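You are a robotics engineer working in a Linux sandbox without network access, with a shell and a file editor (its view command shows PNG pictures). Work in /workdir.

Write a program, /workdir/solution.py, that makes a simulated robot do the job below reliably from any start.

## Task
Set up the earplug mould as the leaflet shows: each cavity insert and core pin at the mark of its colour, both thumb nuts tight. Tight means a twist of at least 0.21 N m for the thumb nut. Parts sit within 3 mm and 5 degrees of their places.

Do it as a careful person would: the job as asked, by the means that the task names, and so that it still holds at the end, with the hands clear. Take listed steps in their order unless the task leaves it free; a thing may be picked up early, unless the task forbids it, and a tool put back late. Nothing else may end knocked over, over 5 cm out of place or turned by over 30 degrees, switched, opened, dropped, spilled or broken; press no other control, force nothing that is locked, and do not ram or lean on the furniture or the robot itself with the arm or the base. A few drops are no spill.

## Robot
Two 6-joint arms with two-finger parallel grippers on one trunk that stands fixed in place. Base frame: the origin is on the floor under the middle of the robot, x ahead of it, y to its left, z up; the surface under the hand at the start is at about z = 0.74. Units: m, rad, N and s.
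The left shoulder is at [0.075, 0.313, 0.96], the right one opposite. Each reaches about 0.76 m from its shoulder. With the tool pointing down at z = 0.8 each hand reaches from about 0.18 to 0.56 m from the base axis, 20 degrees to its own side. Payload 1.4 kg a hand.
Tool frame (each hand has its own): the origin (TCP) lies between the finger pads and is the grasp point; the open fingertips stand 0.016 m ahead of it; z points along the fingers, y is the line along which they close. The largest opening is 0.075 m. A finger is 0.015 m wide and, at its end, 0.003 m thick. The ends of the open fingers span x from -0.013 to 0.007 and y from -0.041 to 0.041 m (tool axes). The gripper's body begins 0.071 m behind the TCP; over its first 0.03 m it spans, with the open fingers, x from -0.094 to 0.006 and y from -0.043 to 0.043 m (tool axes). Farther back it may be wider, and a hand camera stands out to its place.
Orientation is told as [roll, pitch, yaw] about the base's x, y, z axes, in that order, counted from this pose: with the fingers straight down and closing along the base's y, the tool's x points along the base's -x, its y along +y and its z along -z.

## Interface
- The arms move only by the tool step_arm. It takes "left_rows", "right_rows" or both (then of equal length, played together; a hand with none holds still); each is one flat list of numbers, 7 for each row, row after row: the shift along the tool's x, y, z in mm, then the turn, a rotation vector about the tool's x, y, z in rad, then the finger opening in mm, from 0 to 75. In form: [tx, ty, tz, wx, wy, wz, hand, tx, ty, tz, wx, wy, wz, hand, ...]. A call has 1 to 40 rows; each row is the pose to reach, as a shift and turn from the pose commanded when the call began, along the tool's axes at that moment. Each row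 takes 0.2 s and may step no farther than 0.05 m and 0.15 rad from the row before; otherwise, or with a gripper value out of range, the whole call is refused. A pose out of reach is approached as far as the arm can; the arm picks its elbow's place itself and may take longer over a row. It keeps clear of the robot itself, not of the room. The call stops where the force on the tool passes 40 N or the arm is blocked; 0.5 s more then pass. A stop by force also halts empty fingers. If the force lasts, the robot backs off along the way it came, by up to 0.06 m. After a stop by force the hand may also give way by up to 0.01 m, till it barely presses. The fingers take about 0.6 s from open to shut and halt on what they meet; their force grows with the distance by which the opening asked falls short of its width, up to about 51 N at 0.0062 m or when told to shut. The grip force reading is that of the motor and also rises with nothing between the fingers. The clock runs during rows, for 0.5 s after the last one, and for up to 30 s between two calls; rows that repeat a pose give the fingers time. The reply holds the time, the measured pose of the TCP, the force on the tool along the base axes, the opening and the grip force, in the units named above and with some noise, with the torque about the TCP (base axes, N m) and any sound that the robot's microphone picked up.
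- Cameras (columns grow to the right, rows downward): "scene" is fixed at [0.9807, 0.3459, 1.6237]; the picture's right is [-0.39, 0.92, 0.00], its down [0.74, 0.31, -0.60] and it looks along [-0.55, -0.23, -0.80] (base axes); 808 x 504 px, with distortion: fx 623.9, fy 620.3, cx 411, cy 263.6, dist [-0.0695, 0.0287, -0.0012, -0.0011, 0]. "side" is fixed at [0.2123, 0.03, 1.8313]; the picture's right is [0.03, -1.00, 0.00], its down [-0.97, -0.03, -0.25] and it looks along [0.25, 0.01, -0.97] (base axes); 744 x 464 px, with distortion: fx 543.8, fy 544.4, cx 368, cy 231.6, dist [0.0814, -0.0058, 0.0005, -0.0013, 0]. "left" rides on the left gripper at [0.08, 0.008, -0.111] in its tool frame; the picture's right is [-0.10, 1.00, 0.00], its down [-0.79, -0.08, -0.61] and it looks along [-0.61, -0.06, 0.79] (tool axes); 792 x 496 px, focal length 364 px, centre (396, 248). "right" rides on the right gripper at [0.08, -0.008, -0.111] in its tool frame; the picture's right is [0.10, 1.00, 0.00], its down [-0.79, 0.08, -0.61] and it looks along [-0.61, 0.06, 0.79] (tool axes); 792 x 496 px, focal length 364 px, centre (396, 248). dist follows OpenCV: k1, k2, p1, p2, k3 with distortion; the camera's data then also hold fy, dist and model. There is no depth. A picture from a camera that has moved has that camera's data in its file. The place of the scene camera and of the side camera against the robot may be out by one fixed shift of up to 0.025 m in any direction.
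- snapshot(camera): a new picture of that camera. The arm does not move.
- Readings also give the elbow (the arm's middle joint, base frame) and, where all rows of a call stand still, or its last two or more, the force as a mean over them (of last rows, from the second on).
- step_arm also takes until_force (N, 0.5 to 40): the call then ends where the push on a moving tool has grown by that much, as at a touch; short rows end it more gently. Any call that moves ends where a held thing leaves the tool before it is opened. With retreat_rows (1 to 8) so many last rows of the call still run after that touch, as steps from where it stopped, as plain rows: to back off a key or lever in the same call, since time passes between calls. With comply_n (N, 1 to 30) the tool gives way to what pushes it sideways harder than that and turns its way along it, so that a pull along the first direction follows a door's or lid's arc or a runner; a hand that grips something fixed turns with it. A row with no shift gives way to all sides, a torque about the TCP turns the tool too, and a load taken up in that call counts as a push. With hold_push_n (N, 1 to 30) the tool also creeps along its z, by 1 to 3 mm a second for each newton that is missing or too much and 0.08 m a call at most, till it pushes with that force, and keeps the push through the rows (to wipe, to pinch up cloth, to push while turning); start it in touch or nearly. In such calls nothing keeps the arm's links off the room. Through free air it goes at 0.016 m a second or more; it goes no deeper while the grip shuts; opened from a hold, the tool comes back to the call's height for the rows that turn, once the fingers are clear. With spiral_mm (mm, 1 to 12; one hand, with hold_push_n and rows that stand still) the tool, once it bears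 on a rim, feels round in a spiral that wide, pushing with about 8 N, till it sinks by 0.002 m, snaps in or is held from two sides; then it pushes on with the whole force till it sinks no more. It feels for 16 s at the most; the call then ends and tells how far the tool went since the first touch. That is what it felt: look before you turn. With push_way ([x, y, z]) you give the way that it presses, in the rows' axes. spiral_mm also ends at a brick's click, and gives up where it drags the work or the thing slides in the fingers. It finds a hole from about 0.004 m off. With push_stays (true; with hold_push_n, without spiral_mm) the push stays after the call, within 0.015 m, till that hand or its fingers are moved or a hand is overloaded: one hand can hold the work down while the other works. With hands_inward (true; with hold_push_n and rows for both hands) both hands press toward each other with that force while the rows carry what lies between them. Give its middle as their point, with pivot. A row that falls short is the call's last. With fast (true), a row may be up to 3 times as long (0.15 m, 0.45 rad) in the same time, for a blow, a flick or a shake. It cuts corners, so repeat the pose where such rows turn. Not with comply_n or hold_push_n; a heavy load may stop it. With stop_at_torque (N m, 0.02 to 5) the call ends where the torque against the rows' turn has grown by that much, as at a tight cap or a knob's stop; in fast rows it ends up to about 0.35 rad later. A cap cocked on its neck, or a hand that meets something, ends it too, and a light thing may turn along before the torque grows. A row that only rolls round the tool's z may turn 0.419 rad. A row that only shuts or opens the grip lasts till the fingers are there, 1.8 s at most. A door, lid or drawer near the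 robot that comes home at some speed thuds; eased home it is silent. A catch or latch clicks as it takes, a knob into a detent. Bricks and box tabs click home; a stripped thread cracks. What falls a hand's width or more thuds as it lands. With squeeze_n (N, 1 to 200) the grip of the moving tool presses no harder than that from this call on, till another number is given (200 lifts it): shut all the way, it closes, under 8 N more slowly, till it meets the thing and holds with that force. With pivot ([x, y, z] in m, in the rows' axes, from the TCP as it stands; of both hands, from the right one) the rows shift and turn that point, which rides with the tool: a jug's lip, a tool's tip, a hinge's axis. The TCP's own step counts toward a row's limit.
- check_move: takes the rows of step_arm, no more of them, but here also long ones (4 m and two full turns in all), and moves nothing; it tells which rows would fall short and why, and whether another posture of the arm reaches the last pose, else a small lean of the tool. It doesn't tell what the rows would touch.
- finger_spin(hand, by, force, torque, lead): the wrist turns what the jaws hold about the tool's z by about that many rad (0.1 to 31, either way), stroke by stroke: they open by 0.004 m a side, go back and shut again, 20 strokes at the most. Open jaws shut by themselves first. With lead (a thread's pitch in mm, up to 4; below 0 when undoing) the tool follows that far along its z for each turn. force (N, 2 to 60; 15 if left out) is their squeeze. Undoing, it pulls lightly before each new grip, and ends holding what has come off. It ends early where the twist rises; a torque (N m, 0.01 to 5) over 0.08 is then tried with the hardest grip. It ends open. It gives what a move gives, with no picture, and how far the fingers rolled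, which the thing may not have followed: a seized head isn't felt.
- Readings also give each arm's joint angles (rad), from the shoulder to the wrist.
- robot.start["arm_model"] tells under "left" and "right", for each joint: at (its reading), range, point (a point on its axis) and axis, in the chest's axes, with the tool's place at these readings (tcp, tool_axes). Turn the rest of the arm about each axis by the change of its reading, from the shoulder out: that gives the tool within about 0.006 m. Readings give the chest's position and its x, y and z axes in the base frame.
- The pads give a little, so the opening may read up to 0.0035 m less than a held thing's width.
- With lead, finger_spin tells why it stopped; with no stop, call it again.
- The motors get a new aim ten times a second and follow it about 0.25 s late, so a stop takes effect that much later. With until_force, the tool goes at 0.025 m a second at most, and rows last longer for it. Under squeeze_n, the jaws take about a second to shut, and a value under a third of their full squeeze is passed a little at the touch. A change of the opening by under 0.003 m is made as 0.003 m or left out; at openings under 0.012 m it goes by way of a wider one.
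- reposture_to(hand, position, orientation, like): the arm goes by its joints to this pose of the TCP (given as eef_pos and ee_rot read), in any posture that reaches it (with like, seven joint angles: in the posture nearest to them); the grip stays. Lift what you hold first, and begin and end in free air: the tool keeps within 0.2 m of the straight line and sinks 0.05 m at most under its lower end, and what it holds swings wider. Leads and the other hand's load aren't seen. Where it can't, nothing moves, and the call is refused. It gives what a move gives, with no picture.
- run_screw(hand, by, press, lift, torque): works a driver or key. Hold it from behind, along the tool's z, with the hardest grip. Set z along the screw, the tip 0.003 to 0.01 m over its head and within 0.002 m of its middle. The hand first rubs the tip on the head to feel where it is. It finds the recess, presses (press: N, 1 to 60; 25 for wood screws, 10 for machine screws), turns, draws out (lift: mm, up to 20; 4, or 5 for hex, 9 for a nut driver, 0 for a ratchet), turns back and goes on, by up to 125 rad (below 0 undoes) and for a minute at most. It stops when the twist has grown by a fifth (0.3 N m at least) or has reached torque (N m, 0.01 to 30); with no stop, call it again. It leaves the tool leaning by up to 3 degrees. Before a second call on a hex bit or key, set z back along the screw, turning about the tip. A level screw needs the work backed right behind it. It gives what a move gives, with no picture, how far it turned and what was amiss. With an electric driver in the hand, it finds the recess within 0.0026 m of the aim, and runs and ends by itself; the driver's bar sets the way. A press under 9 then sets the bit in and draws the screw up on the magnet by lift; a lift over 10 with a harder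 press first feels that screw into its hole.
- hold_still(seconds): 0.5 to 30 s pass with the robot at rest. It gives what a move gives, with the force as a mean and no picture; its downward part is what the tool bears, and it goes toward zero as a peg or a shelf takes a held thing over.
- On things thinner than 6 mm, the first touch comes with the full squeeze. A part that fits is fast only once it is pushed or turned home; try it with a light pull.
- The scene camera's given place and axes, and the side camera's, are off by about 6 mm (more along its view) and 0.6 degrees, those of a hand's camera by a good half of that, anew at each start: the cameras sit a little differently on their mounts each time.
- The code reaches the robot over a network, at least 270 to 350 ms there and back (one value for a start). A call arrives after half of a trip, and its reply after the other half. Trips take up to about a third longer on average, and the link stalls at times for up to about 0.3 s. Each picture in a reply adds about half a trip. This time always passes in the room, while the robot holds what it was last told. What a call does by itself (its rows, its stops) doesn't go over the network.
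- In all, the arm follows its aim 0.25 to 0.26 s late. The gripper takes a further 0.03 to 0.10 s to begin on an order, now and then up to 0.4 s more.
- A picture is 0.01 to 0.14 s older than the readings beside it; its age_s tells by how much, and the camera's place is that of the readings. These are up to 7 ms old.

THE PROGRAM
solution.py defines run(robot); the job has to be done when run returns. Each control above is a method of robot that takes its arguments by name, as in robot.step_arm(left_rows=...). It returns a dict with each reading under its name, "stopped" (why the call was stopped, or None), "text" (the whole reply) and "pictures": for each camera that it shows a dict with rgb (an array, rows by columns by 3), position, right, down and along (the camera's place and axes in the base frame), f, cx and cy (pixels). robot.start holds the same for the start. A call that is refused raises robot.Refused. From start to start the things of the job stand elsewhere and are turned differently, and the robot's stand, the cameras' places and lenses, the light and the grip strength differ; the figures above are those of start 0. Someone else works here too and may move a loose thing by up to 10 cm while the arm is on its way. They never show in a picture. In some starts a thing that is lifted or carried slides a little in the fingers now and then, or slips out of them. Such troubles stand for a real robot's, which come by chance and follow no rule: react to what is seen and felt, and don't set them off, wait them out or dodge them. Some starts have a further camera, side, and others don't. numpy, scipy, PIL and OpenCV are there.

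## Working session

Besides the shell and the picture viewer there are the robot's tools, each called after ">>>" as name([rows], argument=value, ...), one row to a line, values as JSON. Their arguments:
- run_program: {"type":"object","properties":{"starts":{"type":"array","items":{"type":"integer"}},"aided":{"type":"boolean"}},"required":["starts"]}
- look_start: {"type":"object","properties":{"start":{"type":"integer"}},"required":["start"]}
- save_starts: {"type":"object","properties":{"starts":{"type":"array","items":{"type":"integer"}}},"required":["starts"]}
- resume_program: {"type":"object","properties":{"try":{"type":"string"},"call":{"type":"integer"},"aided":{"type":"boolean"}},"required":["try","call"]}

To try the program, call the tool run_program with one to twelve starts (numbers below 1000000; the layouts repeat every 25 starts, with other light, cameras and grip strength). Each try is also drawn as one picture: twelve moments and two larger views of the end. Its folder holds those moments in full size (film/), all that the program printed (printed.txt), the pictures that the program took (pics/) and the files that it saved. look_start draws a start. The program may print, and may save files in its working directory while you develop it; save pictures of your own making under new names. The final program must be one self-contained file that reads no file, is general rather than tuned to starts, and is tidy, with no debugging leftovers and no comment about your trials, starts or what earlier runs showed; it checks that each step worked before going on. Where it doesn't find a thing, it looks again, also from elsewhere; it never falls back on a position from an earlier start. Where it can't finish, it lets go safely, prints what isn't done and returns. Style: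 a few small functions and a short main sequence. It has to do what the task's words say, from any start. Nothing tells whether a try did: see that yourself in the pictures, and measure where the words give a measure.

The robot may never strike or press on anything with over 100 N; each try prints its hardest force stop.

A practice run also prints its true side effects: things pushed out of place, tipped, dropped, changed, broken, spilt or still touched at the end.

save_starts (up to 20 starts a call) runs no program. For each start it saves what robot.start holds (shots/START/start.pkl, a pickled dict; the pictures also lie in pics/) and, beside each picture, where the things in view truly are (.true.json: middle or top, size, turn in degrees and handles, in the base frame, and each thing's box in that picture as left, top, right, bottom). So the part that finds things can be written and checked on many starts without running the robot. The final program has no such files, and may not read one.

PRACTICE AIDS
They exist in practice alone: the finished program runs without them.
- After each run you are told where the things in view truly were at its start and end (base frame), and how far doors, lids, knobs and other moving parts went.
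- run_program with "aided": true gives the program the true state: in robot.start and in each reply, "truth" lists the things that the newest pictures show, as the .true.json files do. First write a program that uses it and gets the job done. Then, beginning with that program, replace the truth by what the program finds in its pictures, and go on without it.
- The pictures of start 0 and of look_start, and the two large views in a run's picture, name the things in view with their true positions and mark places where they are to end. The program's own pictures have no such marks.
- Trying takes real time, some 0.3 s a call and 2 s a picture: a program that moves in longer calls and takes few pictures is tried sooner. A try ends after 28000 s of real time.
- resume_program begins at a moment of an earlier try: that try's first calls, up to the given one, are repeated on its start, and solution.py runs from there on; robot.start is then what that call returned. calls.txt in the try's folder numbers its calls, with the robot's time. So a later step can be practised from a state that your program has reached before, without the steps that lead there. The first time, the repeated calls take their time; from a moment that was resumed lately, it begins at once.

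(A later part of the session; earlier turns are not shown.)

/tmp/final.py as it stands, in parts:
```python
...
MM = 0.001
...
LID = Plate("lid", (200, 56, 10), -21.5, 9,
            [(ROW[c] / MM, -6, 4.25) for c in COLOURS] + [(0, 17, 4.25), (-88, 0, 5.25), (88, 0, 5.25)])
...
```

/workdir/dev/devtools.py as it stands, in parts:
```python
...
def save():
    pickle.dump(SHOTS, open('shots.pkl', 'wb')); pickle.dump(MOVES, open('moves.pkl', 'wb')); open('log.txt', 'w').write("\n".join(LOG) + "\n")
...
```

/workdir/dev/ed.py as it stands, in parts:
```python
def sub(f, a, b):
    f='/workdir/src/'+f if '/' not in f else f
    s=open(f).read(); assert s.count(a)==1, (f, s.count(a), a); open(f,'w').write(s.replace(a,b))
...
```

```bash
cd /workdir && cat exp/full.py; cat dev/devtools.py; cat src/z_main.py; sed -n 235,270p runs/083_start1100/calls.txt; cat dev/final.py
```

```text
_persist = persist
def persist(step, arms):
    robot = arms[0].robot
    if hasattr(step, 'func'):
        log("STEP", step.func.__name__, step.args[2].part.name if len(step.args) > 2 else '', 'call', robot._n - 1)
        checkpoint(robot, 'c%d' % (robot._n - 1), arms, step.args[1], quiet=True)
    return _persist(step, arms)
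_run = run
def run(robot):
    try: _run(robot)
    finally: save()


# ---- development only
import pickle, time
np.set_printoptions(precision=2, suppress=True, linewidth=170)
U6 = np.r_[[1000] * 3, [57.3] * 3]
SHOTS, MOVES, LOG = [], [], []
def log(*a):
    LOG.append(f"[{len(SHOTS) - 1}] " + " ".join(str(x) for x in a))
_look = Arm.look
def look_logged(self):
    p = _look(self)
    p.info = dict(side=self.side, T=self.T, camera=p.camera, opening=self.opening, time=self.reply["time"], q=self.q, n=len(SHOTS),
                  call=self.robot._n - 1, grasp=self.grasp, held=getattr(self.held, 'name', None), mould=None if not MOULD else (MOULD[0].T, MOULD[0].plate.__dict__, MOULD[0].trust))
    SHOTS.append(p.info)
    return p
Arm.look = look_logged
MOULD = []
_minit = Mould.__init__
def minit(self):
    _minit(self); MOULD[:] = [self]
Mould.__init__ = minit
_follow = Arm.follow
def follow_logged(self, path, force=(0, 0, 0), free=True, **k):
    before, lag = self.q.copy(), self.lag.copy()
    aims, way = self.aims(path, force)
    _follow(self, path, force, free, **k)
    MOVES.append(dict(side=self.side, before=before, path=np.array(path), aim=aims[-1], way=way, q=self.q.copy(), free=free, force=force, lag=lag,
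                      motor=np.array(self.reply[self.side + "_joint angles"])[JOINTS], levers=self.levers(self.q), held=getattr(self.held, 'name', None)))
Arm.follow = follow_logged
def save():
    pickle.dump(SHOTS, open('shots.pkl', 'wb')); pickle.dump(MOVES, open('moves.pkl', 'wb')); open('log.txt', 'w').write("\n".join(LOG) + "\n")
def checkpoint(robot, name, arms, mould, quiet=False):
    state = dict(arms=[{k: getattr(v, 'name', v) if k in ('held',) else v for k, v in a.__dict__.items() if k not in ('robot', 'watched')} for a in arms],
                 mould={k: v.__dict__ if k == 'plate' else [(p.name, x) for p, x in v] if k == 'fitted' else v for k, v in mould.__dict__.items()})
    pickle.dump(state, open(name + '.pkl', 'wb'))
    if not quiet: print('CHECKPOINT', name, 'call', robot._n - 1)
def restore(robot, path):
    st = pickle.load(open(path, 'rb')); named = {p.name: p for p in [*INSERTS.values(), *PINS.values(), NUT, NOZZLE, LID, BOLSTER]}
    arms = []
    for d in st['arms']:
        a = Arm.__new__(Arm); a.__dict__.update(d); a.robot, a.watched, a.held = robot, None, named.get(d['held']); arms.append(a)
    for a in arms: a.__dict__.setdefault('stray', np.zeros(3))
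    m = Mould(); m.__dict__.update(st['mould']); m.fitted = [(named[p], x) for p, x in m.fitted]; m.plate = Plate.__new__(Plate); m.plate.__dict__.update(st['mould']['plate'])
    return arms, m


# ---------------------------------------------------------------- the job

def steps(arms, mould):
    """The steps of the leaflet, in its order; the first arm that a step is given takes the lead in it."""
    left, right = arms, arms[::-1]
    yield "finding the bolster with the right hand", partial(calibrate, right, mould)
    yield "finding the bolster with the left hand", partial(calibrate, left, mould)
    yield "bolster", partial(bring_near, left, mould)
    for c, part in INSERTS.items():
        yield part.name, partial(fit_part, left, mould, Seat(part, (ROW[c], -0.002, -0.012), 0.012, lean=10))
    yield "lid", partial(fit_lid, right, mould, Seat(LID, LID_SEAT, 0.024))
    for number, stud in zip(("first", "second"), STUDS):
        yield number + " thumb nut", partial(fit_nut, right, mould, Seat(NUT, stud * X, 0.014, rest=0.007))
    for c, part in PINS.items():
        yield part.name, partial(fit_part, left, mould, Seat(part, (ROW[c], -0.006, -0.022), 0.021, lean=25))
    yield "nozzle", partial(fit_part, right, mould, Seat(NOZZLE, (0, 0.017, -0.0088), 0.0088, lean=25))


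def persist(step, arms):
    """Do a step, and after a mishap try it again."""
    for _ in range(8):
        try:
            step()
            return True
        except (Mishap, arms[0].robot.Refused) as mishap:
            print("trouble:", mishap)
            log("TROUBLE", mishap)
            for arm in arms:
                arm.recover()
    return False


def run(robot):
    arms, mould = [Arm(robot, side) for side in ("left", "right")], Mould()
    work = list(steps(arms, mould))
    while work and persist(work[0][1], arms):
        work.pop(0)
    for arm in arms:
        persist(lambda: arm.held and put_down(arm, mould), arms)
        persist(arm.park, arms)
    print("not done: " + ", ".join(name for name, _ in work) if work else "the mould is set up")
235 518.1 s step_arm
236 523.8 s step_arm
237 524.2 s snapshot
238 529.1 s step_arm
239 529.5 s snapshot
240 535.9 s step_arm
241 536.4 s snapshot
242 539.4 s step_arm
243 539.8 s snapshot
244 542.3 s step_arm
245 544.1 s step_arm
246 545.8 s step_arm
247 547.7 s step_arm
248 549.2 s step_arm
249 550.9 s step_arm
250 552.6 s step_arm
251 553.7 s reposture_to
252 555.3 s step_arm
253 556.8 s step_arm
254 559.8 s step_arm
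255 561.1 s reposture_to
256 566.1 s step_arm
257 566.5 s snapshot
258 569.6 s step_arm
259 570.0 s snapshot
260 571.7 s snapshot
261 574.5 s step_arm
262 574.9 s snapshot
263 579.6 s step_arm
264 580.0 s snapshot
265 586.4 s step_arm
266 586.8 s snapshot
267 589.6 s step_arm
268 590.0 s snapshot
269 592.2 s step_arm
270 594.0 s step_arm
"""Build the final solution.py from src/*.py without the development logs."""
import ast, glob, re, sys
text = ''.join(open(f).read() for f in sorted(glob.glob('/workdir/src/*.py')))
lines = [l for l in text.split('\n') if not re.match(r'\s*(if tool is not None: )?log\(', l)]
text = '\n'.join(lines)
tree = ast.parse(text)
assert not re.search(r'\blog\b|U6', text)
for i, l in enumerate(lines, 1):
    if len(l) > 120: print('long', i, len(l))
    if l != l.rstrip(): print('trailing', i)
names = [n.id for n in ast.walk(tree) if isinstance(n, ast.Name) and isinstance(n.ctx, ast.Load)]
attrs = [n.attr for n in ast.walk(tree) if isinstance(n, ast.Attribute) and isinstance(n.ctx, ast.Load)]
for n in ast.walk(tree):
    if isinstance(n, (ast.FunctionDef, ast.ClassDef)) and n.name not in names + attrs and not n.name.startswith('__'): print('unused def', n.name)
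    if isinstance(n, ast.Attribute) and isinstance(n.ctx, ast.Store) and n.attr not in attrs: print('unused attr', n.attr)
    if isinstance(n, ast.FunctionDef):
        used = {m.id for m in ast.walk(n) if isinstance(m, ast.Name) and isinstance(m.ctx, ast.Load)}
        for v in {m.id for m in ast.walk(n) if isinstance(m, ast.Name) and isinstance(m.ctx, ast.Store)} | {a.arg for a in n.args.args}:
            if v not in used and v not in ('_', 'self'): print('unused local', n.name, v)
for n in tree.body:
    if isinstance(n, ast.Assign):
        for m in ast.walk(n):
            if isinstance(m, ast.Name) and isinstance(m.ctx, ast.Store) and m.id not in names: print('unused const', m.id)
open(sys.argv[1] if len(sys.argv) > 1 else '/workdir/solution.py', 'w').write(text)
print(len(lines), 'lines')
```

```bash
cd /workdir && cat src/b_shapes.py; sed -n 1,260p src/d_arm.py
```

```text
# ---------------------------------------------------------------- shapes of the things

TABLE = 0.74
COLOURS = ("green", "blue", "red", "purple")
HUES = {"red": (-16, 10), "orange": (10, 29), "brass": (29, 66), "green": (100, 160),
        "blue": (200, 242), "purple": (250, 300)}
ROW = dict(zip(COLOURS, np.array([-48, -16, 16, 48]) * MM))


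def line(a, b, count):
    """Edge points as rows of place and direction; the inside lies to their left."""
    a, b = np.array(a, float), np.array(b, float)
    t = np.linspace(0, 1, count + 2)[1:-1, None]
    return np.c_[(a + t * (b - a)) * MM, np.tile(unit(b - a), (count, 1))]


def rectangle(x, y, width, depth, counts, z=0.0):
    corners = [(x + i * width / 2, y + j * depth / 2, z) for i, j in ((-1, -1), (1, -1), (1, 1), (-1, 1))]
    return np.vstack([line(corners[i], corners[(i + 1) % 4], counts[i % 2]) for i in range(4)])


def circle(x, y, radius, count, z=0.0):
    a = np.arange(count) * 2 * np.pi / count
    return np.c_[np.c_[x + radius * np.cos(a), y + radius * np.sin(a), z + 0 * a] * MM, -np.sin(a), np.cos(a), 0 * a]


def turned(profile, x=0.0, y=0.0, count=48):
    """Points on a round body, from its (height, radius) profile."""
    return np.vstack([circle(x, y, radius, count, z)[:, :3] for z, radius in profile])


def box(low, high):
    return np.array(list(itertools.product(*zip(low, high)))) * MM


class Part:
    """A part's shape: body holds points on its hull, and tints holds points inside each of its colours."""

    def lowest(self, T):
        return apply(T, self.body)[:, 2].min()

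    def sunk(self, depth):
        return self


class Plate(Part):
    """A flat part with four colour marks; its origin is the middle of its top face."""

    def __init__(self, name, size, mark_y, mark_depth, holes):
        self.name, self.width, self.middle, self.posts = name, size[1] * MM, np.zeros(3), []
        self.body = box((-size[0] / 2, -size[1] / 2, -size[2]), (size[0] / 2, size[1] / 2, 0))
        self.marks = {c: np.array([ROW[c], mark_y * MM, 0]) for c in COLOURS}
        self.tints = {c: turned([(0, 2)], *self.marks[c][:2] / MM, 6) for c in COLOURS}
        self.groups = [(c, rectangle(ROW[c] / MM, mark_y, 24, mark_depth, (8, 5), 0.25)) for c in COLOURS]
        self.groups += [("hole", circle(x, y, r, 24 if r > 8 else 14)) for x, y, r in holes]
        self.groups += [("rim", rectangle(0, 0, size[0], size[1], (24, 8)))]

    def bearing(self, x, y, top, radius, rings=()):
        """This plate with an upright cylinder on it, whose top shows rings of these radii."""
        plate = copy.copy(self)
        plate.posts = self.posts + [np.array([x, y, top, radius]) * MM]
        plate.groups = self.groups + [("edge", circle(x, y, r, 24 if r > 8 else 14, top)) for r in rings]
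        return plate

    def edges(self, eye):
        """The edges that no post hides from eye, with their kinds."""
        edges = np.vstack([points for _, points in self.groups])
        kinds = np.array([kind for kind, points in self.groups for _ in points])
        for *centre, top, radius in self.posts:
            rise = top - edges[:, 2:3]
            run = (eye[:2] - edges[:, :2]) * rise / np.maximum(eye[2] - edges[:, 2:3], MM)
            share = np.sum((centre - edges[:, :2]) * run, axis=1) / (np.sum(run ** 2, axis=1) + 1e-12)
            nearest = edges[:, :2] + run * np.clip(share, 0, 1)[:, None]
            free = (rise[:, 0] < 0.5 * MM) | (norm(nearest - centre, axis=1) > radius + MM)
            edges, kinds = edges[free], kinds[free]
        return edges, kinds


TIP = 0.016
STUDS = [np.array([x, 4, 0]) * MM for x in (-88, 88)]
LID_SEAT = np.array([0, 4, 26]) * MM
BOLSTER = Plate("bolster", (210, 68, 26), -25, 14, [(ROW[c] / MM, -2, 12.25) for c in COLOURS])
LID = Plate("lid", (200, 56, 10), -21.5, 9,
            [(ROW[c] / MM, -6, 4.25) for c in COLOURS] + [(0, 17, 4.25), (-88, 0, 5.25), (88, 0, 5.25)])
SEATED_LID = LID
for stud_x in (-88, 88):
    BOLSTER = BOLSTER.bearing(stud_x, 4, 40.2, 5, [3.1]).bearing(stud_x, 4, 16.1, 10.2, [10.2])
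    SEATED_LID = SEATED_LID.bearing(stud_x, 0, 14.2, 4, [3.1])

# A finger in tool axes, with y counted outward from its pad: its outline and its bulk.
FINGER_OUTLINE = [((-22.5, 0, -5), (-5.2, 0, 15.6), 14), ((-5.2, 0, 15.6), (3.5, 0, 15.7), 8),
                  ((5, 3.6, 16), (8, 6.1, -12), 16)]
FINGER_BULK = [np.array([(-5, 0, 16), (4, 0, 16), (5, 3.6, 16), (8, 6.1, -12), (8, 0, -12), (-28, 0, -12)]) * MM,
               np.array([(8, 6.1, -12), (8, 0, -12), (-28, 0, -12), (-60, 0, -60), (13, 0, -60), (13, 32, -60)]) * MM]


class Round(Part):
    """A round part; its origin is the middle of its foot and its z runs up its axis.

    In mm: profile lists (height, radius) from the foot up, and from the height tint on it is coloured;
    bores lists (height, radius) of the holes in its ends, and pinch is the height at which the fingers take it.
    A part that cannot stand by itself comes in a holder that is sleeve deep.
    """

    def __init__(self, name, colour, profile, pinch, bores=(), tint=0.0, sleeve=0.0):
        self.name, self.colour, self.profile = name, colour, np.array(profile, float)
        self.height, self.width = profile[-1][0] * MM, 2 * self.profile[:, 1].max() * MM
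        self.pinch, self.sleeve, self.tint, self.floor = Z * pinch * MM, sleeve * MM, (tint - 0.1) * MM, -1
        self.body = turned(profile, count=16)
        self.patch = turned([(z, r) for z, r in profile if z >= tint])
        self.tints = {colour: turned([(profile[-1][0], 0.88 * profile[-1][1])], count=16)}
        self.top_rings = [r for z, r in (profile[-1], *bores) if z]
        slopes = np.arctan2(*np.diff(self.profile, axis=0).T)
        rings = [*self.profile[np.r_[True, np.abs(np.diff(slopes)) > 0.7, True]], *bores]
        self.rings = np.vstack([circle(0, 0, r, int(12 + 2 * r), z) for z, r in rings])

    @property
    def middle(self):
        return self.patch.mean(axis=0)

    def sunk(self, depth):
        """This part with its foot out of sight in a hole."""
        part = copy.copy(self)
        part.floor, part.patch = depth, np.maximum(self.patch, [-1, -1, depth])
        return part

    def loose(self, T):
        """This part as it shows when it waits at pose T."""
        return self.sunk(self.sleeve) if self.sleeve and T[2, 2] > 0.9 else self

    def edges(self, eye):
        """The rings and flanks that can be seen from eye, with their kinds."""
        edges = [self.rings]
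        for (z0, r0), (z1, r1) in zip(self.profile, self.profile[1:]):
            if z1 - z0 > 3:
                reach = (r0 + (r1 - r0) / (z1 - z0) * (eye[2] / MM - z0)) * MM / norm(eye[:2])
                for side in (-1, 1) * int(abs(reach) < 1):
                    out = level(heading(eye) + side * np.arccos(reach))
                    edges.append(line(out * r0 + Z * z0, out * r1 + Z * z1, int((z1 - z0) / 2)))
        edges = np.vstack(edges)
        rays = edges[:, None, :3] / MM + unit(eye - edges[:, None, :3]) * np.geomspace(0.6, 45, 25)[:, None]
        radius = np.interp(rays[..., 2], *self.profile.T, left=0, right=0)
        free = np.all(norm(rays[..., :2], axis=2) > radius - 0.05, axis=1) & (edges[:, 2] > self.floor)
        return edges[free], np.where(edges[free, 2] > self.tint, "edge", "rim")


INSERTS = {c: Round(c + " insert", c, [(0, 10), (2, 12), (27.3, 12), (28, 11.45)], pinch=21, bores=[(28, bore)])
           for c, bore in zip(COLOURS, (4.85, 5.45, 6.1, 6.7))}
PIN = [(0, 1), (2.2, 2.15), (13, 2.15), (13, 3.95), (22, 3.95), (22, 8), (34, 8), (36, 6.8)]
PINS = {c: Round(c + " pin", c, PIN, pinch=30.5, tint=22, sleeve=21.5) for c in COLOURS}
NUT = Round("thumb nut", "brass", [(0, 9), (5.7, 9), (5.7, 13.65), (16, 13.3)], pinch=11.5,
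            bores=[(0, 4.95), (16, 4.45)])
NOZZLE = Round("nozzle", "orange", [(0, 2.85), (1.6, 3.8), (8.8, 3.8), (8.8, 6.8), (16.8, 9.9), (29, 10)],
               pinch=22, sleeve=9.5)


def leaning(*tilts):
    """The stances of a round part that leans by these angles, to any side."""
    return [rot(yaw * DEG * Z) @ rot(tilt * DEG * Y) for tilt in tilts for yaw in range(0, 360, 30)]


# The ways in which a round part may rest, in groups: the stances, how many of them to try, and a credit.
STANCES = [([rot(np.pi * Y)], 2, 0.0), (leaning(163), 3, -0.05), ([np.eye(3)] + leaning(17, 52, 72, 90), 10, 0.0)]


# ---------------------------------------------------------------- arms

JOINTS = [0, 1, 3, 4, 5, 6]
STIFFNESS = np.array([80, 80, 80, 10, 10, 10.0])  # N m per rad
PLAY = np.array([3.2, 1.0, 0.7, 0.7, 1.8, 0.8]) * 1e-3
LAG = np.array([[-12, -29, -21, -14, -16, -14], [12, 21, 15, 14, 16, 14]]) * 1e-3  # friction, down and up
MARGIN = np.array([0.1, 0.1, 0.3, 0.08, 0.2, 0.08])
WRIST = np.array([0, 0, 0, 1, 1, 1])
OPEN = 0.075
CLEAR = 0.865
JOINT_PACE = np.array([0.07, 0.08, 0.08, 0.12, 0.12, 0.13])
ROW_WEIGHT = np.array([1, 1, 1, 0.2, 0.2, 0.2])
# How the arm differs from its model: joint offsets, joint sag, the tool's shift and turn, and the height.
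ERRORS = np.r_[np.zeros(6), 0, 0.03, 0, 0.1, 0.1, 0, np.zeros(7)]
DOUBT = np.r_[0.01, 0.02, 0.02, 0.04, 0.03, 0.05, 0, 0.02, 0.04, 0.1, 0.1, 0, [1.5 * MM] * 3, [0.4 * DEG] * 3, 4 * MM]


class Arm:
    """One arm: its kinematics as the camera corrects them, and moves that allow for friction."""

    def __init__(self, robot, side):
        self.robot, self.side, self.sign = robot, side, 1 if side == "left" else -1
        model, chest = robot.start["arm_model"][side], np.array(robot.start["chest position"])
        self.zero = np.array(model["at"])[JOINTS]
        self.low, self.high = np.array(model["range"])[JOINTS].T
        self.points = np.array(model["point"])[JOINTS] + chest
        self.axes = unit(np.array(model["axis"])[JOINTS])
        axes = Rotation.from_matrix(np.array(model["tool_axes"]).T).as_matrix()
        self.tool = pose(axes, model["tcp"] + chest)
        self.errors, self.sights = ERRORS.copy(), []
        self.held, self.grasp, self.watched, self.stray = None, None, None, np.zeros(3)
        self.q, self.gap, self.lag, self.load = self.zero.copy(), OPEN, LAG.copy(), 0.0
        self.take(robot.start)
        self.command = self.chain(self.zero)[0]
        self.mount = inv(self.command) @ camera_pose(robot.start["pictures"][side])

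    def chain(self, q):
        """The tool's pose by the nominal model, with each joint's point and axis."""
        T, points, axes = np.eye(4), [], []
        for point, axis, turn in zip(self.points, self.axes, q - self.zero):
            points.append(apply(T, point))
            axes.append(T[:3, :3] @ axis)
            R = rot(axis * turn)
            T = T @ pose(R, point - R @ point)
        return T @ self.tool, np.array(points), np.array(axes)

    def jacobian(self, q, at=None):
        T, points, axes = self.chain(q)
        return np.c_[np.cross(axes, (T[:3, 3] if at is None else at) - points), axes].T

    def levers(self, q):
        return -self.jacobian(q, apply(self.chain(q)[0], (-0.044, 0, -0.11)))[2]

    def place(self, q):
        """The tool's true pose at these joint angles."""
        e = self.errors
        T = self.chain(q + e[:6] + e[6:12] * self.levers(q))[0] @ pose(rot(e[15:18]), e[12:15])
        return shifted(T, e[18] * Z)

    @property
    def T(self):
        return self.place(self.q)

    def solve(self, T, q=None, loose=False):
        """Joint angles that put the tool at T, or None; loose gives up the turn for the place."""
        low, high = self.low + MARGIN, self.high - MARGIN
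        if q is None:
            q = self.zero * [0, 1, 1, 1, 1, 0]
            q[0] = self.axes[0, 2] * self.bearing(T[:3, 3])
        weight = ROW_WEIGHT ** (2 if loose else 1)
        for _ in range(25):
            miss = offset(T, self.place(q)) * weight
            if norm(miss) < 5e-5:
                return q
            J = self.jacobian(q) * weight[:, None]
            step = np.linalg.solve(J.T @ J + 2e-5 * np.eye(6), J.T @ miss)
            J[:, (q <= low) & (step < 0) | (q >= high) & (step > 0)] = 0
            step = np.linalg.solve(J.T @ J + 2e-5 * np.eye(6), J.T @ miss)
            q = np.clip(q + step / max(1, np.abs(step).max() / 0.5), low, high)
            if np.abs(step).max() < 1e-5:
                break
        return q if loose else None

    def bearing(self, point):
        """The heading from the shoulder to a point."""
        return heading(point - self.points[0])

    def reaches(self, T, rise=0.0):
        """Whether the tool can be at T, and higher by rise, with the hand clear of the robot's base."""
        hand = apply(T, [self.mount[:3, 3], (-0.094, 0, -0.085), (0, 0, 0)])
        if np.any((hand[:, 0] < 0.205) & (hand[:, 2] < 0.9)):
            return False
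        q = self.solve(T)
        return q is not None and self.solve(shifted(T, Z * rise), q) is not None

    def take(self, reply):
        """Take over the readings of a reply."""
        self.reply = reply
        q = np.array(reply[self.side + "_joint angles"])[JOINTS]
        read = pose(Rotation.from_euler("xyz", reply[self.side + "_ee_rot"]).as_matrix() @ DOWN,
                    reply[self.side + "_eef_pos"])
        weight = np.array([4, 4, 4, 1, 1, 1]) / 4e-4
        J = self.jacobian(q) * weight[:, None]
        q += np.linalg.solve(J.T @ J + np.eye(6) / 5e-4 ** 2, J.T @ (offset(read, self.chain(q)[0]) * weight))
        self.q = np.clip(self.q, q - PLAY, q + PLAY)
        self.opening = reply[self.side + "_finger_gap"]

    def send(self, aims):
        """Play rows of joint aims."""
        poses = [self.command]
        for aim in aims:
            T = self.chain(np.clip(aim, self.low + 0.01, self.high - 0.01))[0]
            last, step = poses[-1], offset(T, poses[-1])
            count = int(max(norm(step[:3]) / 0.045, norm(step[3:]) / 0.14)) + 1
            poses += [nudged(last, step * (i + 1) / count) for i in range(count)]
        for first in range(1, len(poses), 40):
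            part = poses[first:first + 40]
            rows = [inv(self.command) @ T for T in part]
            flat = [float(v) for D in rows for v in (*D[:3, 3] / MM, *rotvec(D[:3, :3]), self.gap / MM)]
            self.take(self.robot.step_arm(**{self.side + "_rows": flat}))
            self.command = part[-1]
            trouble = self.reply["stopped"]
            if trouble:
                self.command = self.chain(self.q)[0]
            elif "out of reach" in self.reply["text"]:
                trouble = "fell short"
            elif self.has_lost():
                trouble = "lost its load"
            if trouble:
                log("STOP", trouble, self.opening, self.T[:3, 3], [k + str(v) for k, v in self.reply.items() if "reach" in k or "sound" in k])
                raise Mishap(f"the {self.side} arm {trouble}")

    def has_lost(self):
        return self.held is not None and self.opening < self.held.width - 7 * MM

    def recover(self):
        """After a mishap: ease off, open unless a part is carried, rise, and set a command that is known exactly."""
        with suppress(Mishap):
            self.relax()
        if self.held is None or self.has_lost():
            self.held, self.load = None, 0.0
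            self.grip(max(self.gap, min(self.opening + 0.008, OPEN)))
        with suppress(Mishap):
            self.follow(self.climb(self.q, CLEAR), free=False)
        command = self.chain(np.clip(self.q, self.low + MARGIN, self.high - MARGIN))[0]
        turn = Rotation.from_matrix(command[:3, :3] @ DOWN).as_euler("xyz")
        with suppress(self.robot.Refused):
            self.take(self.robot.reposture_to(hand=self.side, position=command[:3, 3].tolist(),
                                              orientation=turn.tolist(), like=self.reply[self.side + "_joint angles"]))
            self.command = command

    def aims(self, path, force=(0, 0, 0)):
        """The aims that draw the joints along a path against friction, with a force to spare."""
        aims, at, way = [], self.q.copy(), np.zeros(6)
        for q in path:
            moves = np.abs(q - at) > 1.5e-3
            way, at = np.where(moves, np.sign(q - at), way), np.where(moves, q, at)
            lag = np.where(way > 0, self.lag[1], np.where(way < 0, self.lag[0], self.lag.mean(axis=0)))
            aims.append(q + lag + (force + self.load * Z) @ self.jacobian(q)[:3] / STIFFNESS)
        return aims, way

    def path(self, T, pace, start=None):
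        """Joint angles along the straight way to T, pace metres to a row; None if out of reach."""
        q = self.q if start is None else start
        origin = self.place(q)
        step = offset(T, origin)
        count = int(max(norm(step[:3]), norm(step[3:]) * 0.2) / pace) + 1
        path = []
        for i in range(count):
            q = self.solve(nudged(origin, step * (i + 1) / count), q)
            if q is None:
                return None
            path.append(q)
        return path

    def follow(self, path, force=(0, 0, 0), free=True, rest=3):
        aims, way = self.aims(path, force)
        before = self.q
        self.send(aims + aims[-1:] * rest)
        if free:
            for j in np.flatnonzero(way * (path[-1] - before) > 4e-3):
                self.lag[int(way[j] > 0), j] += 0.2 * np.clip(path[-1][j] - self.q[j], -0.008, 0.008)
            self.lag = np.clip(self.lag, LAG - 0.012, LAG + 0.012)  # an obstacle must not pass for friction

    def move(self, T, pace=0.008, **options):
        path = self.path(T, pace)
        if path is None:
            raise Mishap("a pose is out of reach")
        self.follow(path, **options)

    def raised(self, q, z):
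        at = self.place(q)
        return q if at[2, 3] >= z else self.solve(shifted(at, Z * (z - at[2, 3])), q, loose=True)

    def climb(self, q, floor):
        """Joint angles along the way straight up to a height."""
        return [self.raised(q, z) for z in np.arange(floor, self.place(q)[2, 3], -0.015)[::-1]] or [q]

    def travel(self, T, floor=CLEAR):
        """Go up to a clear height, across by the joints, and down to T or as near to it as the arm gets."""
        goal = self.solve(T)
        goal = self.solve(T, loose=True) if goal is None else goal
        up, down = self.climb(self.q, floor), self.climb(goal, floor)[::-1]
        count = int(np.max(np.abs(down[0] - up[-1]) / JOINT_PACE)) + 1
        across = [self.raised(q, floor) for q in np.linspace(up[-1], down[0], count + 1)[1:]]
        self.follow(up + across + down + [goal], free=False)

    def settle(self, T, within=0.7 * MM, tries=4):
        for _ in range(tries):
            self.move(T)
            if norm(offset(T, self.T) * ROW_WEIGHT / [1, 1, 2, 4, 4, 4]) < within:
                break

    def trim(self, T, point, span=0.0):
        """Flick the wrist until the shoulder alone would lower a point of the tool to where it is at T.

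        The wrist sticks and slips in finer steps than the big joints; span is the lever on which the yaw counts.
        """
        extra, last = np.zeros(6), np.zeros(6)
        for count in range(12):
            at = apply(self.T, point)
            J = self.jacobian(self.q, at)[[0, 1, 2, 5]] * [0, 1, 0, 1, 1, 1] * [[1], [1], [1], [span]]
            step = np.linalg.pinv(J) @ np.r_[apply(T, point) - at, offset(T, self.T)[5] * span] * WRIST
            miss = np.abs(step) * norm(J, axis=0)
            if norm(miss) < (0.2 + 0.03 * count) * MM:
                break
            way = np.sign(step) * (miss > 0.15 * MM)
            extra += np.where(way * last > 0, 3.5e-3, 0) - np.where(way * last < 0, 3e-3, 0)
            last = np.where(way, way, last)
            rest = self.resting() + step * np.abs(way)
            self.send([rest + way * (0.6 * np.ptp(self.lag, axis=0) + extra + 0.4 * np.abs(step)), rest, rest])
        log("   trim", count, miss[3:] * 1000)

    def dip(self, depth):
        """Lower the tool by the shoulder alone, so that the other joints stay as they are."""
        turn = -depth / self.jacobian(self.q)[2, 1] * np.eye(6)[1]
        self.follow([self.q + turn * share for share in np.linspace(0.2, 1, 5)], free=False)

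    def bear(self, T, forces):
        """Strain toward T, with one of these forces to spare in each row."""
        path = [self.solve(T, self.q, loose=True)]
        self.send([self.aims(path, force)[0][0] for force in forces])

    def grip(self, gap, squeeze=200):
        self.gap = gap
        self.take(self.robot.step_arm(**{self.side + "_rows": [0, 0, 0, 0, 0, 0, gap / MM] * 3}, squeeze_n=squeeze))

    def pinch(self, part, squeeze=200):
        """Shut the fingers on a part, and make sure by their opening that they have it."""
        gap = self.gap
        self.grip(0, squeeze)
        log("  gripped", self.opening)
        if not -4 * MM < self.opening - part.width < (MM if part is LID else 0.5 * MM):
            self.grip(max(gap, min(part.width + 0.01, OPEN)))
            raise Mishap(f"the fingers missed the {part.name}")

    def let_go(self, gap, rise):
        self.relax()
```

```bash
cd /workdir && cp solution.py dev/keep_solution.py && cat > solution.py <<'EOF'
def run(robot):
    print(robot.start["text"])
    for c in ("right", "scene"):
        robot.snapshot(camera=c)
EOF
sed -n 270,350p runs/083_start1100/calls.txt | awk '{printf "%s %s %s; ", $1,$2,$4}'
```

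```text
270 594.0 step_arm; 271 595.7 step_arm; 272 597.5 step_arm; 273 599.2 step_arm; 274 600.9 step_arm; 275 602.4 step_arm; 276 603.9 step_arm; 277 605.7 step_arm; 278 606.8 reposture_to; 279 608.3 step_arm; 280 609.8 step_arm; 281 612.7 step_arm; 282 613.8 reposture_to; 283 619.1 step_arm; 284 619.5 snapshot; 285 623.1 step_arm; 286 623.5 snapshot; 287 625.2 snapshot; 288 628.5 step_arm; 289 628.9 snapshot; 290 633.7 step_arm; 291 634.1 snapshot; 292 640.4 step_arm; 293 640.9 snapshot; 294 643.7 step_arm; 295 644.1 snapshot; 296 646.6 step_arm; 297 648.2 step_arm; 298 650.0 step_arm; 299 651.5 step_arm; 300 653.3 step_arm; 301 655.0 step_arm; 302 656.0 reposture_to; 303 657.6 step_arm; 304 659.1 step_arm; 305 662.0 step_arm; 306 663.1 reposture_to; 307 668.3 step_arm; 308 668.8 snapshot; 309 672.5 step_arm; 310 673.1 snapshot; 311 674.8 snapshot; 312 678.3 step_arm; 313 678.7 snapshot; 314 684.0 step_arm; 315 684.4 snapshot; 316 690.7 step_arm; 317 691.1 snapshot; 318 693.9 step_arm; 319 694.4 snapshot; 320 696.8 step_arm; 321 698.5 step_arm; 322 700.3 step_arm; 323 701.8 step_arm; 324 703.6 step_arm; 325 705.3 step_arm; 326 706.4 reposture_to; 327 708.0 step_arm; 328 709.5 step_arm; 329 712.4 step_arm; 330 713.6 reposture_to; 331 718.5 step_arm; 332 718.9 snapshot; 333 723.2 step_arm; 334 723.6 snapshot; 335 725.7 snapshot; 336 729.6 step_arm; 337 730.0 snapshot; 338 735.1 step_arm; 339 735.5 snapshot; 340 742.2 step_arm; 341 742.6 snapshot; 342 745.2 step_arm; 343 745.6 snapshot; 344 748.1 step_arm; 345 749.9 step_arm; 346 751.6 step_arm; 347 753.3 step_arm; 348 755.1 step_arm; 349 755.5 snapshot; 350 759.0 step_arm; 
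```

>>> resume_program(try="083_start1100", call=248, aided=true)

```text
start 1100: the program ran to its end; ended at 551 s after 2 calls; force stops 0; side effects: none; picture: runs/084_start1100/film.png
truly, at the start (base frame, m): mould bolster middle [0.492, 0.081, 0.773], turned -145.0 degrees; cavity insert middle [0.457, 0.294, 0.758], turned -96.0 degrees; core pin middle [0.575, 0.266, 0.764], turned -96.0 degrees; cavity insert middle [0.467, 0.389, 0.758], turned -96.0 degrees; core pin middle [0.53, 0.271, 0.764], turned -96.0 degrees; cavity insert middle [0.452, 0.246, 0.758], turned -96.0 degrees; core pin middle [0.583, 0.346, 0.764], turned -96.0 degrees; cavity insert middle [0.462, 0.342, 0.758], turned -96.0 degrees; core pin middle [0.538, 0.35, 0.764], turned -96.0 degrees; mould lid plate middle [0.566, -0.146, 0.761], turned -92.0 degrees; filling nozzle middle [0.466, -0.143, 0.76], turned -92.0 degrees; thumb nut middle [0.468, -0.083, 0.752], turned -92.0 degrees; thumb nut middle [0.463, -0.23, 0.752], turned -58.0 degrees; insert tray middle [0.514, 0.312, 0.754], turned -96.0 degrees; plate tray middle [0.516, -0.144, 0.748], turned -92.0 degrees
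truly, at the end (base frame, m): mould bolster middle [0.273, -0.052, 0.773], turned -87.0 degrees; cavity insert middle [0.268, -0.004, 0.768], turned -148.0 degrees; core pin middle [0.575, 0.266, 0.764], turned -96.0 degrees; cavity insert middle [0.27, -0.037, 0.768], turned 133.0 degrees; core pin middle [0.53, 0.271, 0.764], turned -96.0 degrees; cavity insert middle [0.272, -0.068, 0.768], turned -149.0 degrees; core pin middle [0.583, 0.346, 0.764], turned -96.0 degrees; cavity insert middle [0.274, -0.101, 0.768], turned -174.0 degrees; core pin middle [0.538, 0.35, 0.764], turned -96.0 degrees; mould lid plate middle [0.566, -0.146, 0.761], turned -92.0 degrees; filling nozzle middle [0.466, -0.143, 0.76], turned -92.0 degrees; thumb nut middle [0.468, -0.083, 0.752], turned -92.0 degrees; thumb nut middle [0.463, -0.23, 0.752], turned -58.0 degrees; plate tray middle [0.516, -0.144, 0.748], turned -92.0 degrees; insert tray middle [0.514, 0.312, 0.754], turned -96.0 degrees; leaflet middle [0.767, 0.204, 0.873], turned -88.0 degrees
time: 549.2
left_eef_pos: [0.2676, 0.3996, 0.9549]
left_ee_rot: [0.007, -0.009, 0.031]
left_ft_force: [-3.0, -0.4, -1.5]
left_mean force: [-2.66, -0.68, -1.41]
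left_wrist_torque: [-0.01, 0.0, -0.06]
left_finger_gap: 0.0314
left_grasp_force: 0.0
left_joint angles: [-0.38, -0.009, 0.0, 1.932, 1.208, 1.574, -0.349]
left_elbow: [0.077, 0.307, 1.2241]
right_eef_pos: [0.5674, -0.1533, 0.7627]
right_ee_rot: [-0.084, -0.351, 1.501]
right_ft_force: [-7.4, -1.9, 0.5]
right_mean force: [-6.96, -2.24, 1.18]
right_wrist_torque: [-0.02, 0.01, 0.0]
right_finger_gap: 0.0751
right_grasp_force: 0.1
right_joint angles: [0.262, 1.094, 0.0, 1.019, 0.827, 1.269, -1.194]
right_elbow: [0.3061, -0.2338, 1.0811]
left joints allow a turn about the tool's z of: [1.745, -2.618]
chest position: [0.0001, -0.0, 0.96]
chest axes: [[1.0, 0.0, 0.0], [0.0, 1.0, 0.0], [0.0, 0.0, 1.0]]
```

```bash
cd /workdir && ls runs/084_start1100/pics; cat > solution.py <<'EOF'
def show(r):
    print({k: r[k] for k in ("right_eef_pos", "right_ee_rot", "right_ft_force", "right_finger_gap", "right_grasp_force")}, r.get("stopped"))
def run(robot):
    show(robot.start)
    for c in ("right", "scene"):
        robot.snapshot(camera=c)
    r = robot.step_arm(right_rows=[0,0,0,0,0,0,0]*3, squeeze_n=200)
    show(r)
    for c in ("right", "scene"):
        robot.snapshot(camera=c)
    r = robot.step_arm(right_rows=[0,0,0,0,0,0,0]*3, squeeze_n=200)
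    show(r)
    print(r["text"])
EOF
```

```text
293_right.json
293_right.png
294_scene.json
294_scene.png
```

>>> resume_program(try="083_start1100", call=248, aided=true)

```text
start 1100: the program ran to its end; ended at 555 s after 6 calls; force stops 0; side effects: mould plate is still touched; picture: runs/085_start1100/film.png
truly, at the start (base frame, m): mould bolster middle [0.492, 0.081, 0.773], turned -145.0 degrees; cavity insert middle [0.457, 0.294, 0.758], turned -96.0 degrees; core pin middle [0.575, 0.266, 0.764], turned -96.0 degrees; cavity insert middle [0.467, 0.389, 0.758], turned -96.0 degrees; core pin middle [0.53, 0.271, 0.764], turned -96.0 degrees; cavity insert middle [0.452, 0.246, 0.758], turned -96.0 degrees; core pin middle [0.583, 0.346, 0.764], turned -96.0 degrees; cavity insert middle [0.462, 0.342, 0.758], turned -96.0 degrees; core pin middle [0.538, 0.35, 0.764], turned -96.0 degrees; mould lid plate middle [0.566, -0.146, 0.761], turned -92.0 degrees; filling nozzle middle [0.466, -0.143, 0.76], turned -92.0 degrees; thumb nut middle [0.468, -0.083, 0.752], turned -92.0 degrees; thumb nut middle [0.463, -0.23, 0.752], turned -58.0 degrees; insert tray middle [0.514, 0.312, 0.754], turned -96.0 degrees; plate tray middle [0.516, -0.144, 0.748], turned -92.0 degrees
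truly, at the end (base frame, m): mould bolster middle [0.273, -0.052, 0.773], turned -87.0 degrees; cavity insert middle [0.268, -0.004, 0.768], turned -148.0 degrees; core pin middle [0.575, 0.266, 0.764], turned -96.0 degrees; cavity insert middle [0.27, -0.037, 0.768], turned 133.0 degrees; core pin middle [0.53, 0.271, 0.764], turned -96.0 degrees; cavity insert middle [0.272, -0.068, 0.768], turned -149.0 degrees; core pin middle [0.583, 0.346, 0.764], turned -96.0 degrees; cavity insert middle [0.274, -0.101, 0.768], turned -174.0 degrees; core pin middle [0.538, 0.35, 0.764], turned -96.0 degrees; mould lid plate middle [0.567, -0.146, 0.761], turned -92.0 degrees; filling nozzle middle [0.466, -0.143, 0.76], turned -92.0 degrees; thumb nut middle [0.468, -0.083, 0.752], turned -92.0 degrees; thumb nut middle [0.463, -0.23, 0.752], turned -58.0 degrees; plate tray middle [0.516, -0.144, 0.748], turned -92.0 degrees; insert tray middle [0.514, 0.312, 0.754], turned -96.0 degrees; leaflet middle [0.767, 0.204, 0.873], turned -88.0 degrees
{'right_eef_pos': [0.5674, -0.1533, 0.7627], 'right_ee_rot': [-0.084, -0.351, 1.501], 'right_ft_force': [-7.4, -1.9, 0.5], 'right_finger_gap': 0.0751, 'right_grasp_force': 0.1} None
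{'right_eef_pos': [0.5672, -0.1529, 0.7627], 'right_ee_rot': [-0.084, -0.351, 1.501], 'right_ft_force': [-5.1, -2.8, 2.1], 'right_finger_gap': 0.057, 'right_grasp_force': 50.4} None
{'right_eef_pos': [0.5673, -0.1528, 0.7627], 'right_ee_rot': [-0.084, -0.351, 1.501], 'right_ft_force': [-4.9, -1.6, 2.3], 'right_finger_gap': 0.057, 'right_grasp_force': 50.9} None
time: 554.8
left_eef_pos: [0.2681, 0.3997, 0.9552]
left_ee_rot: [0.007, -0.011, 0.031]
left_ft_force: [-2.9, -0.1, -1.4]
left_mean force: [-2.43, -0.42, -1.4]
left_wrist_torque: [0.0, 0.0, -0.01]
left_finger_gap: 0.0314
left_grasp_force: 0.1
left_joint angles: [-0.38, -0.007, 0.0, 1.93, 1.208, 1.574, -0.349]
left_elbow: [0.077, 0.307, 1.2241]
right_eef_pos: [0.5673, -0.1528, 0.7627]
right_ee_rot: [-0.084, -0.351, 1.501]
right_ft_force: [-4.9, -1.6, 2.3]
right_mean force: [-4.93, -2.12, 1.9]
right_wrist_torque: [0.08, 0.03, 0.03]
right_finger_gap: 0.057
right_grasp_force: 50.9
right_joint angles: [0.264, 1.094, 0.0, 1.019, 0.827, 1.269, -1.194]
right_elbow: [0.3061, -0.2338, 1.0811]
right joints allow a turn about the tool's z of: [3.316, -0.698]
chest position: [0.0001, -0.0, 0.96]
chest axes: [[1.0, 0.0, 0.0], [0.0, 1.0, 0.0], [0.0, 0.0, 1.0]]
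```

```bash
cd /workdir && ls runs/085_start1100/pics && python3 -c "
from PIL import Image
import glob
f=sorted(glob.glob('runs/085_start1100/pics/*right.png')); s=sorted(glob.glob('runs/085_start1100/pics/*scene.png'))
a=[Image.open(x) for x in f]; b=[Image.open(x) for x in s]
W=Image.new('RGB',(1584,496+500))
for i,x in enumerate(a[-2:]): W.paste(x,(792*i,0))
for i,x in enumerate(b[-2:]): W.paste(x.crop((140,180,404,347)).resize((792,500),Image.LANCZOS),(792*i,496))
W.save('view/p.png')
"; grep -h "gripped" runs/08[012]_*/log.txt | awk '{print $NF}' | awk '$1>0.045' | sort | uniq -c; grep -l "gripped" runs/0[67]*/log.txt | xargs grep -h gripped | awk '{print $NF}' | awk '$1>0.045 {printf "%.4f\n", $1}' | sort | uniq -c
```

```text
294_right.json
294_right.png
295_scene.json
295_scene.png
297_right.json
297_right.png
298_scene.json
298_scene.png
      1 0.0557
      5 0.0558
      1 0.0559
      2 0.056
      1 0.0562
      1 0.0563
      2 0.0564
      3 0.0565
     10 0.0566
      1 0.0567
      1 0.0558
      3 0.0559
      1 0.0560
      1 0.0562
      1 0.0564
```

View /workdir/view/p.png

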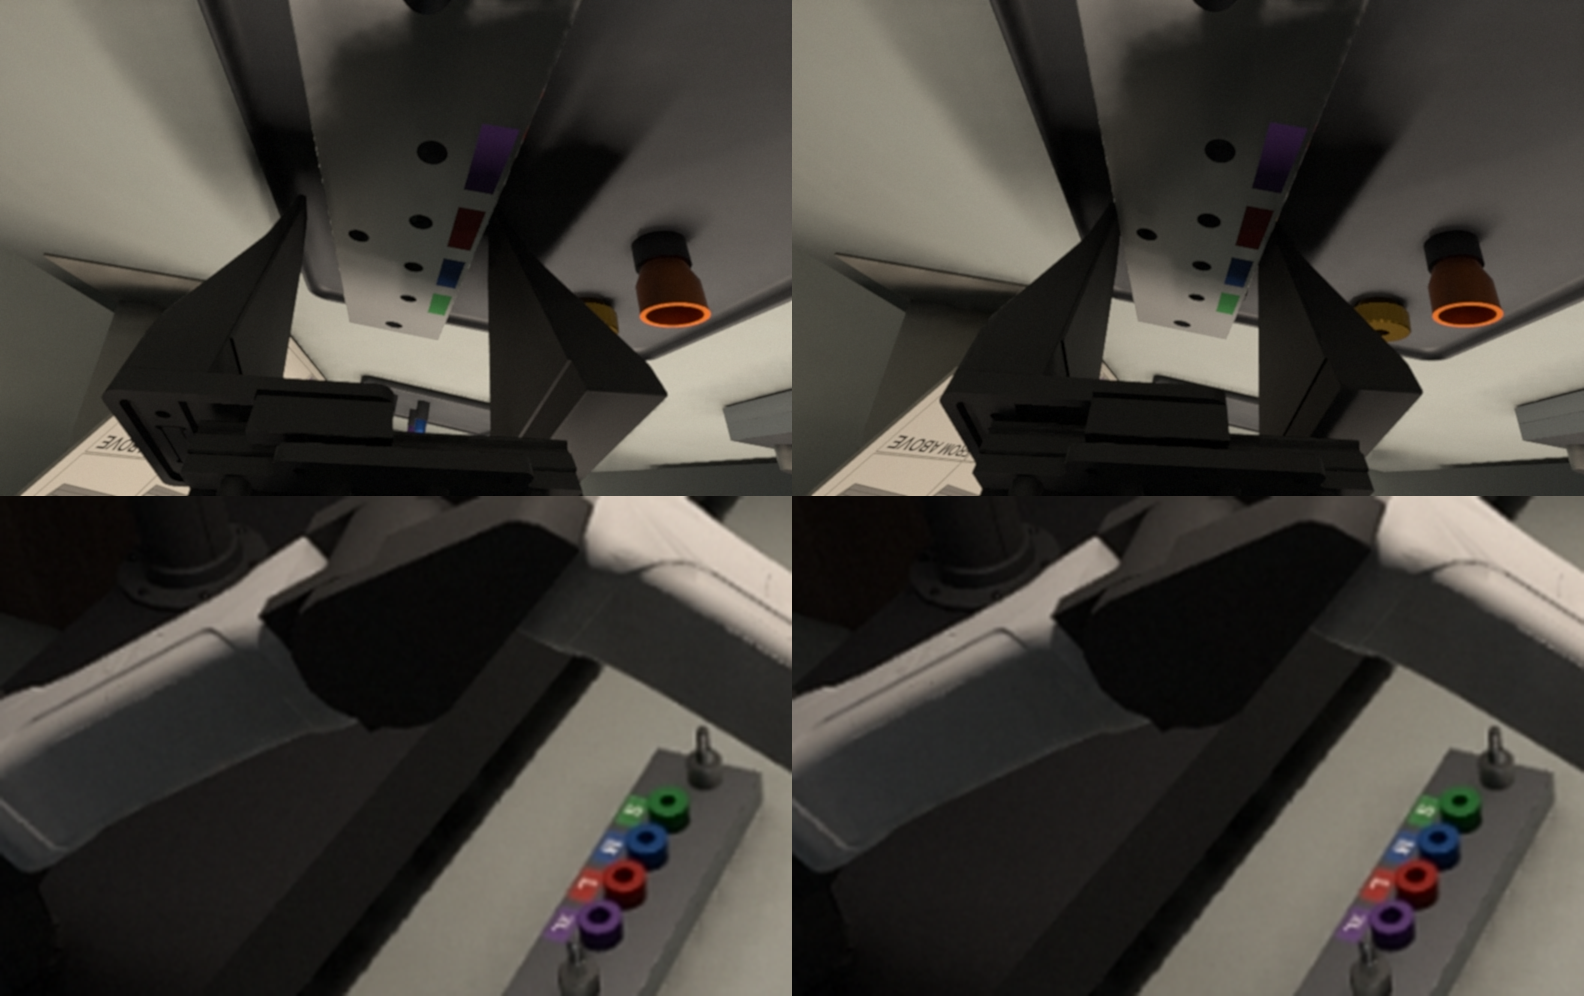

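```bash
cd /workdir && cat > /tmp/e1.py <<'EOF'
exec(open('dev/ed.py').read())
sub('d_arm.py', "(MM if part is LID else 0.5 * MM)", "(2.5 if part is LID else 0.5) * MM")
EOF
python3 /tmp/e1.py && python3 dev/final.py && diff solution.py dev/final_083.py; cp solution.py dev/final_086.py; rm -rf dev/src_086; cp -r src dev/src_086; python3 dev/ends.py 083; cat dev/meas.py
```

```text
unused local sunk depth
1707 lines
801c801
<         if not -4 * MM < self.opening - part.width < (2.5 if part is LID else 0.5) * MM:
---
>         if not -4 * MM < self.opening - part.width < (MM if part is LID else 0.5 * MM):
import sys, numpy as np
for row in sys.stdin:
    if not row.strip(): continue
    s,t=row.split(':')
    b,r,l,n,u=[np.array(x.split(),float) for x in t.split('|')]
    a=np.radians(b[2]); R=np.array([[np.cos(a),-np.sin(a)],[np.sin(a),np.cos(a)]]); loc=lambda p:(p.reshape(-1,2)-b[:2])@R
    e=np.linalg.norm(loc(r)-[(x,-2) for x in (-48,-16,16,48) for _ in (0,1)],axis=1)
    un=loc(u); eu=np.linalg.norm(np.c_[abs(un[:,0])-88,un[:,1]-4],axis=1)
    print(s,'inserts/pins %.1f lid %.1f (%.0f deg) nozzle %.1f nuts %.1f'%(e.max(),np.linalg.norm(loc(l[:2])-(0,4)),l[2]-b[2],np.linalg.norm(loc(n)-(0,21)),eu.max()))
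```

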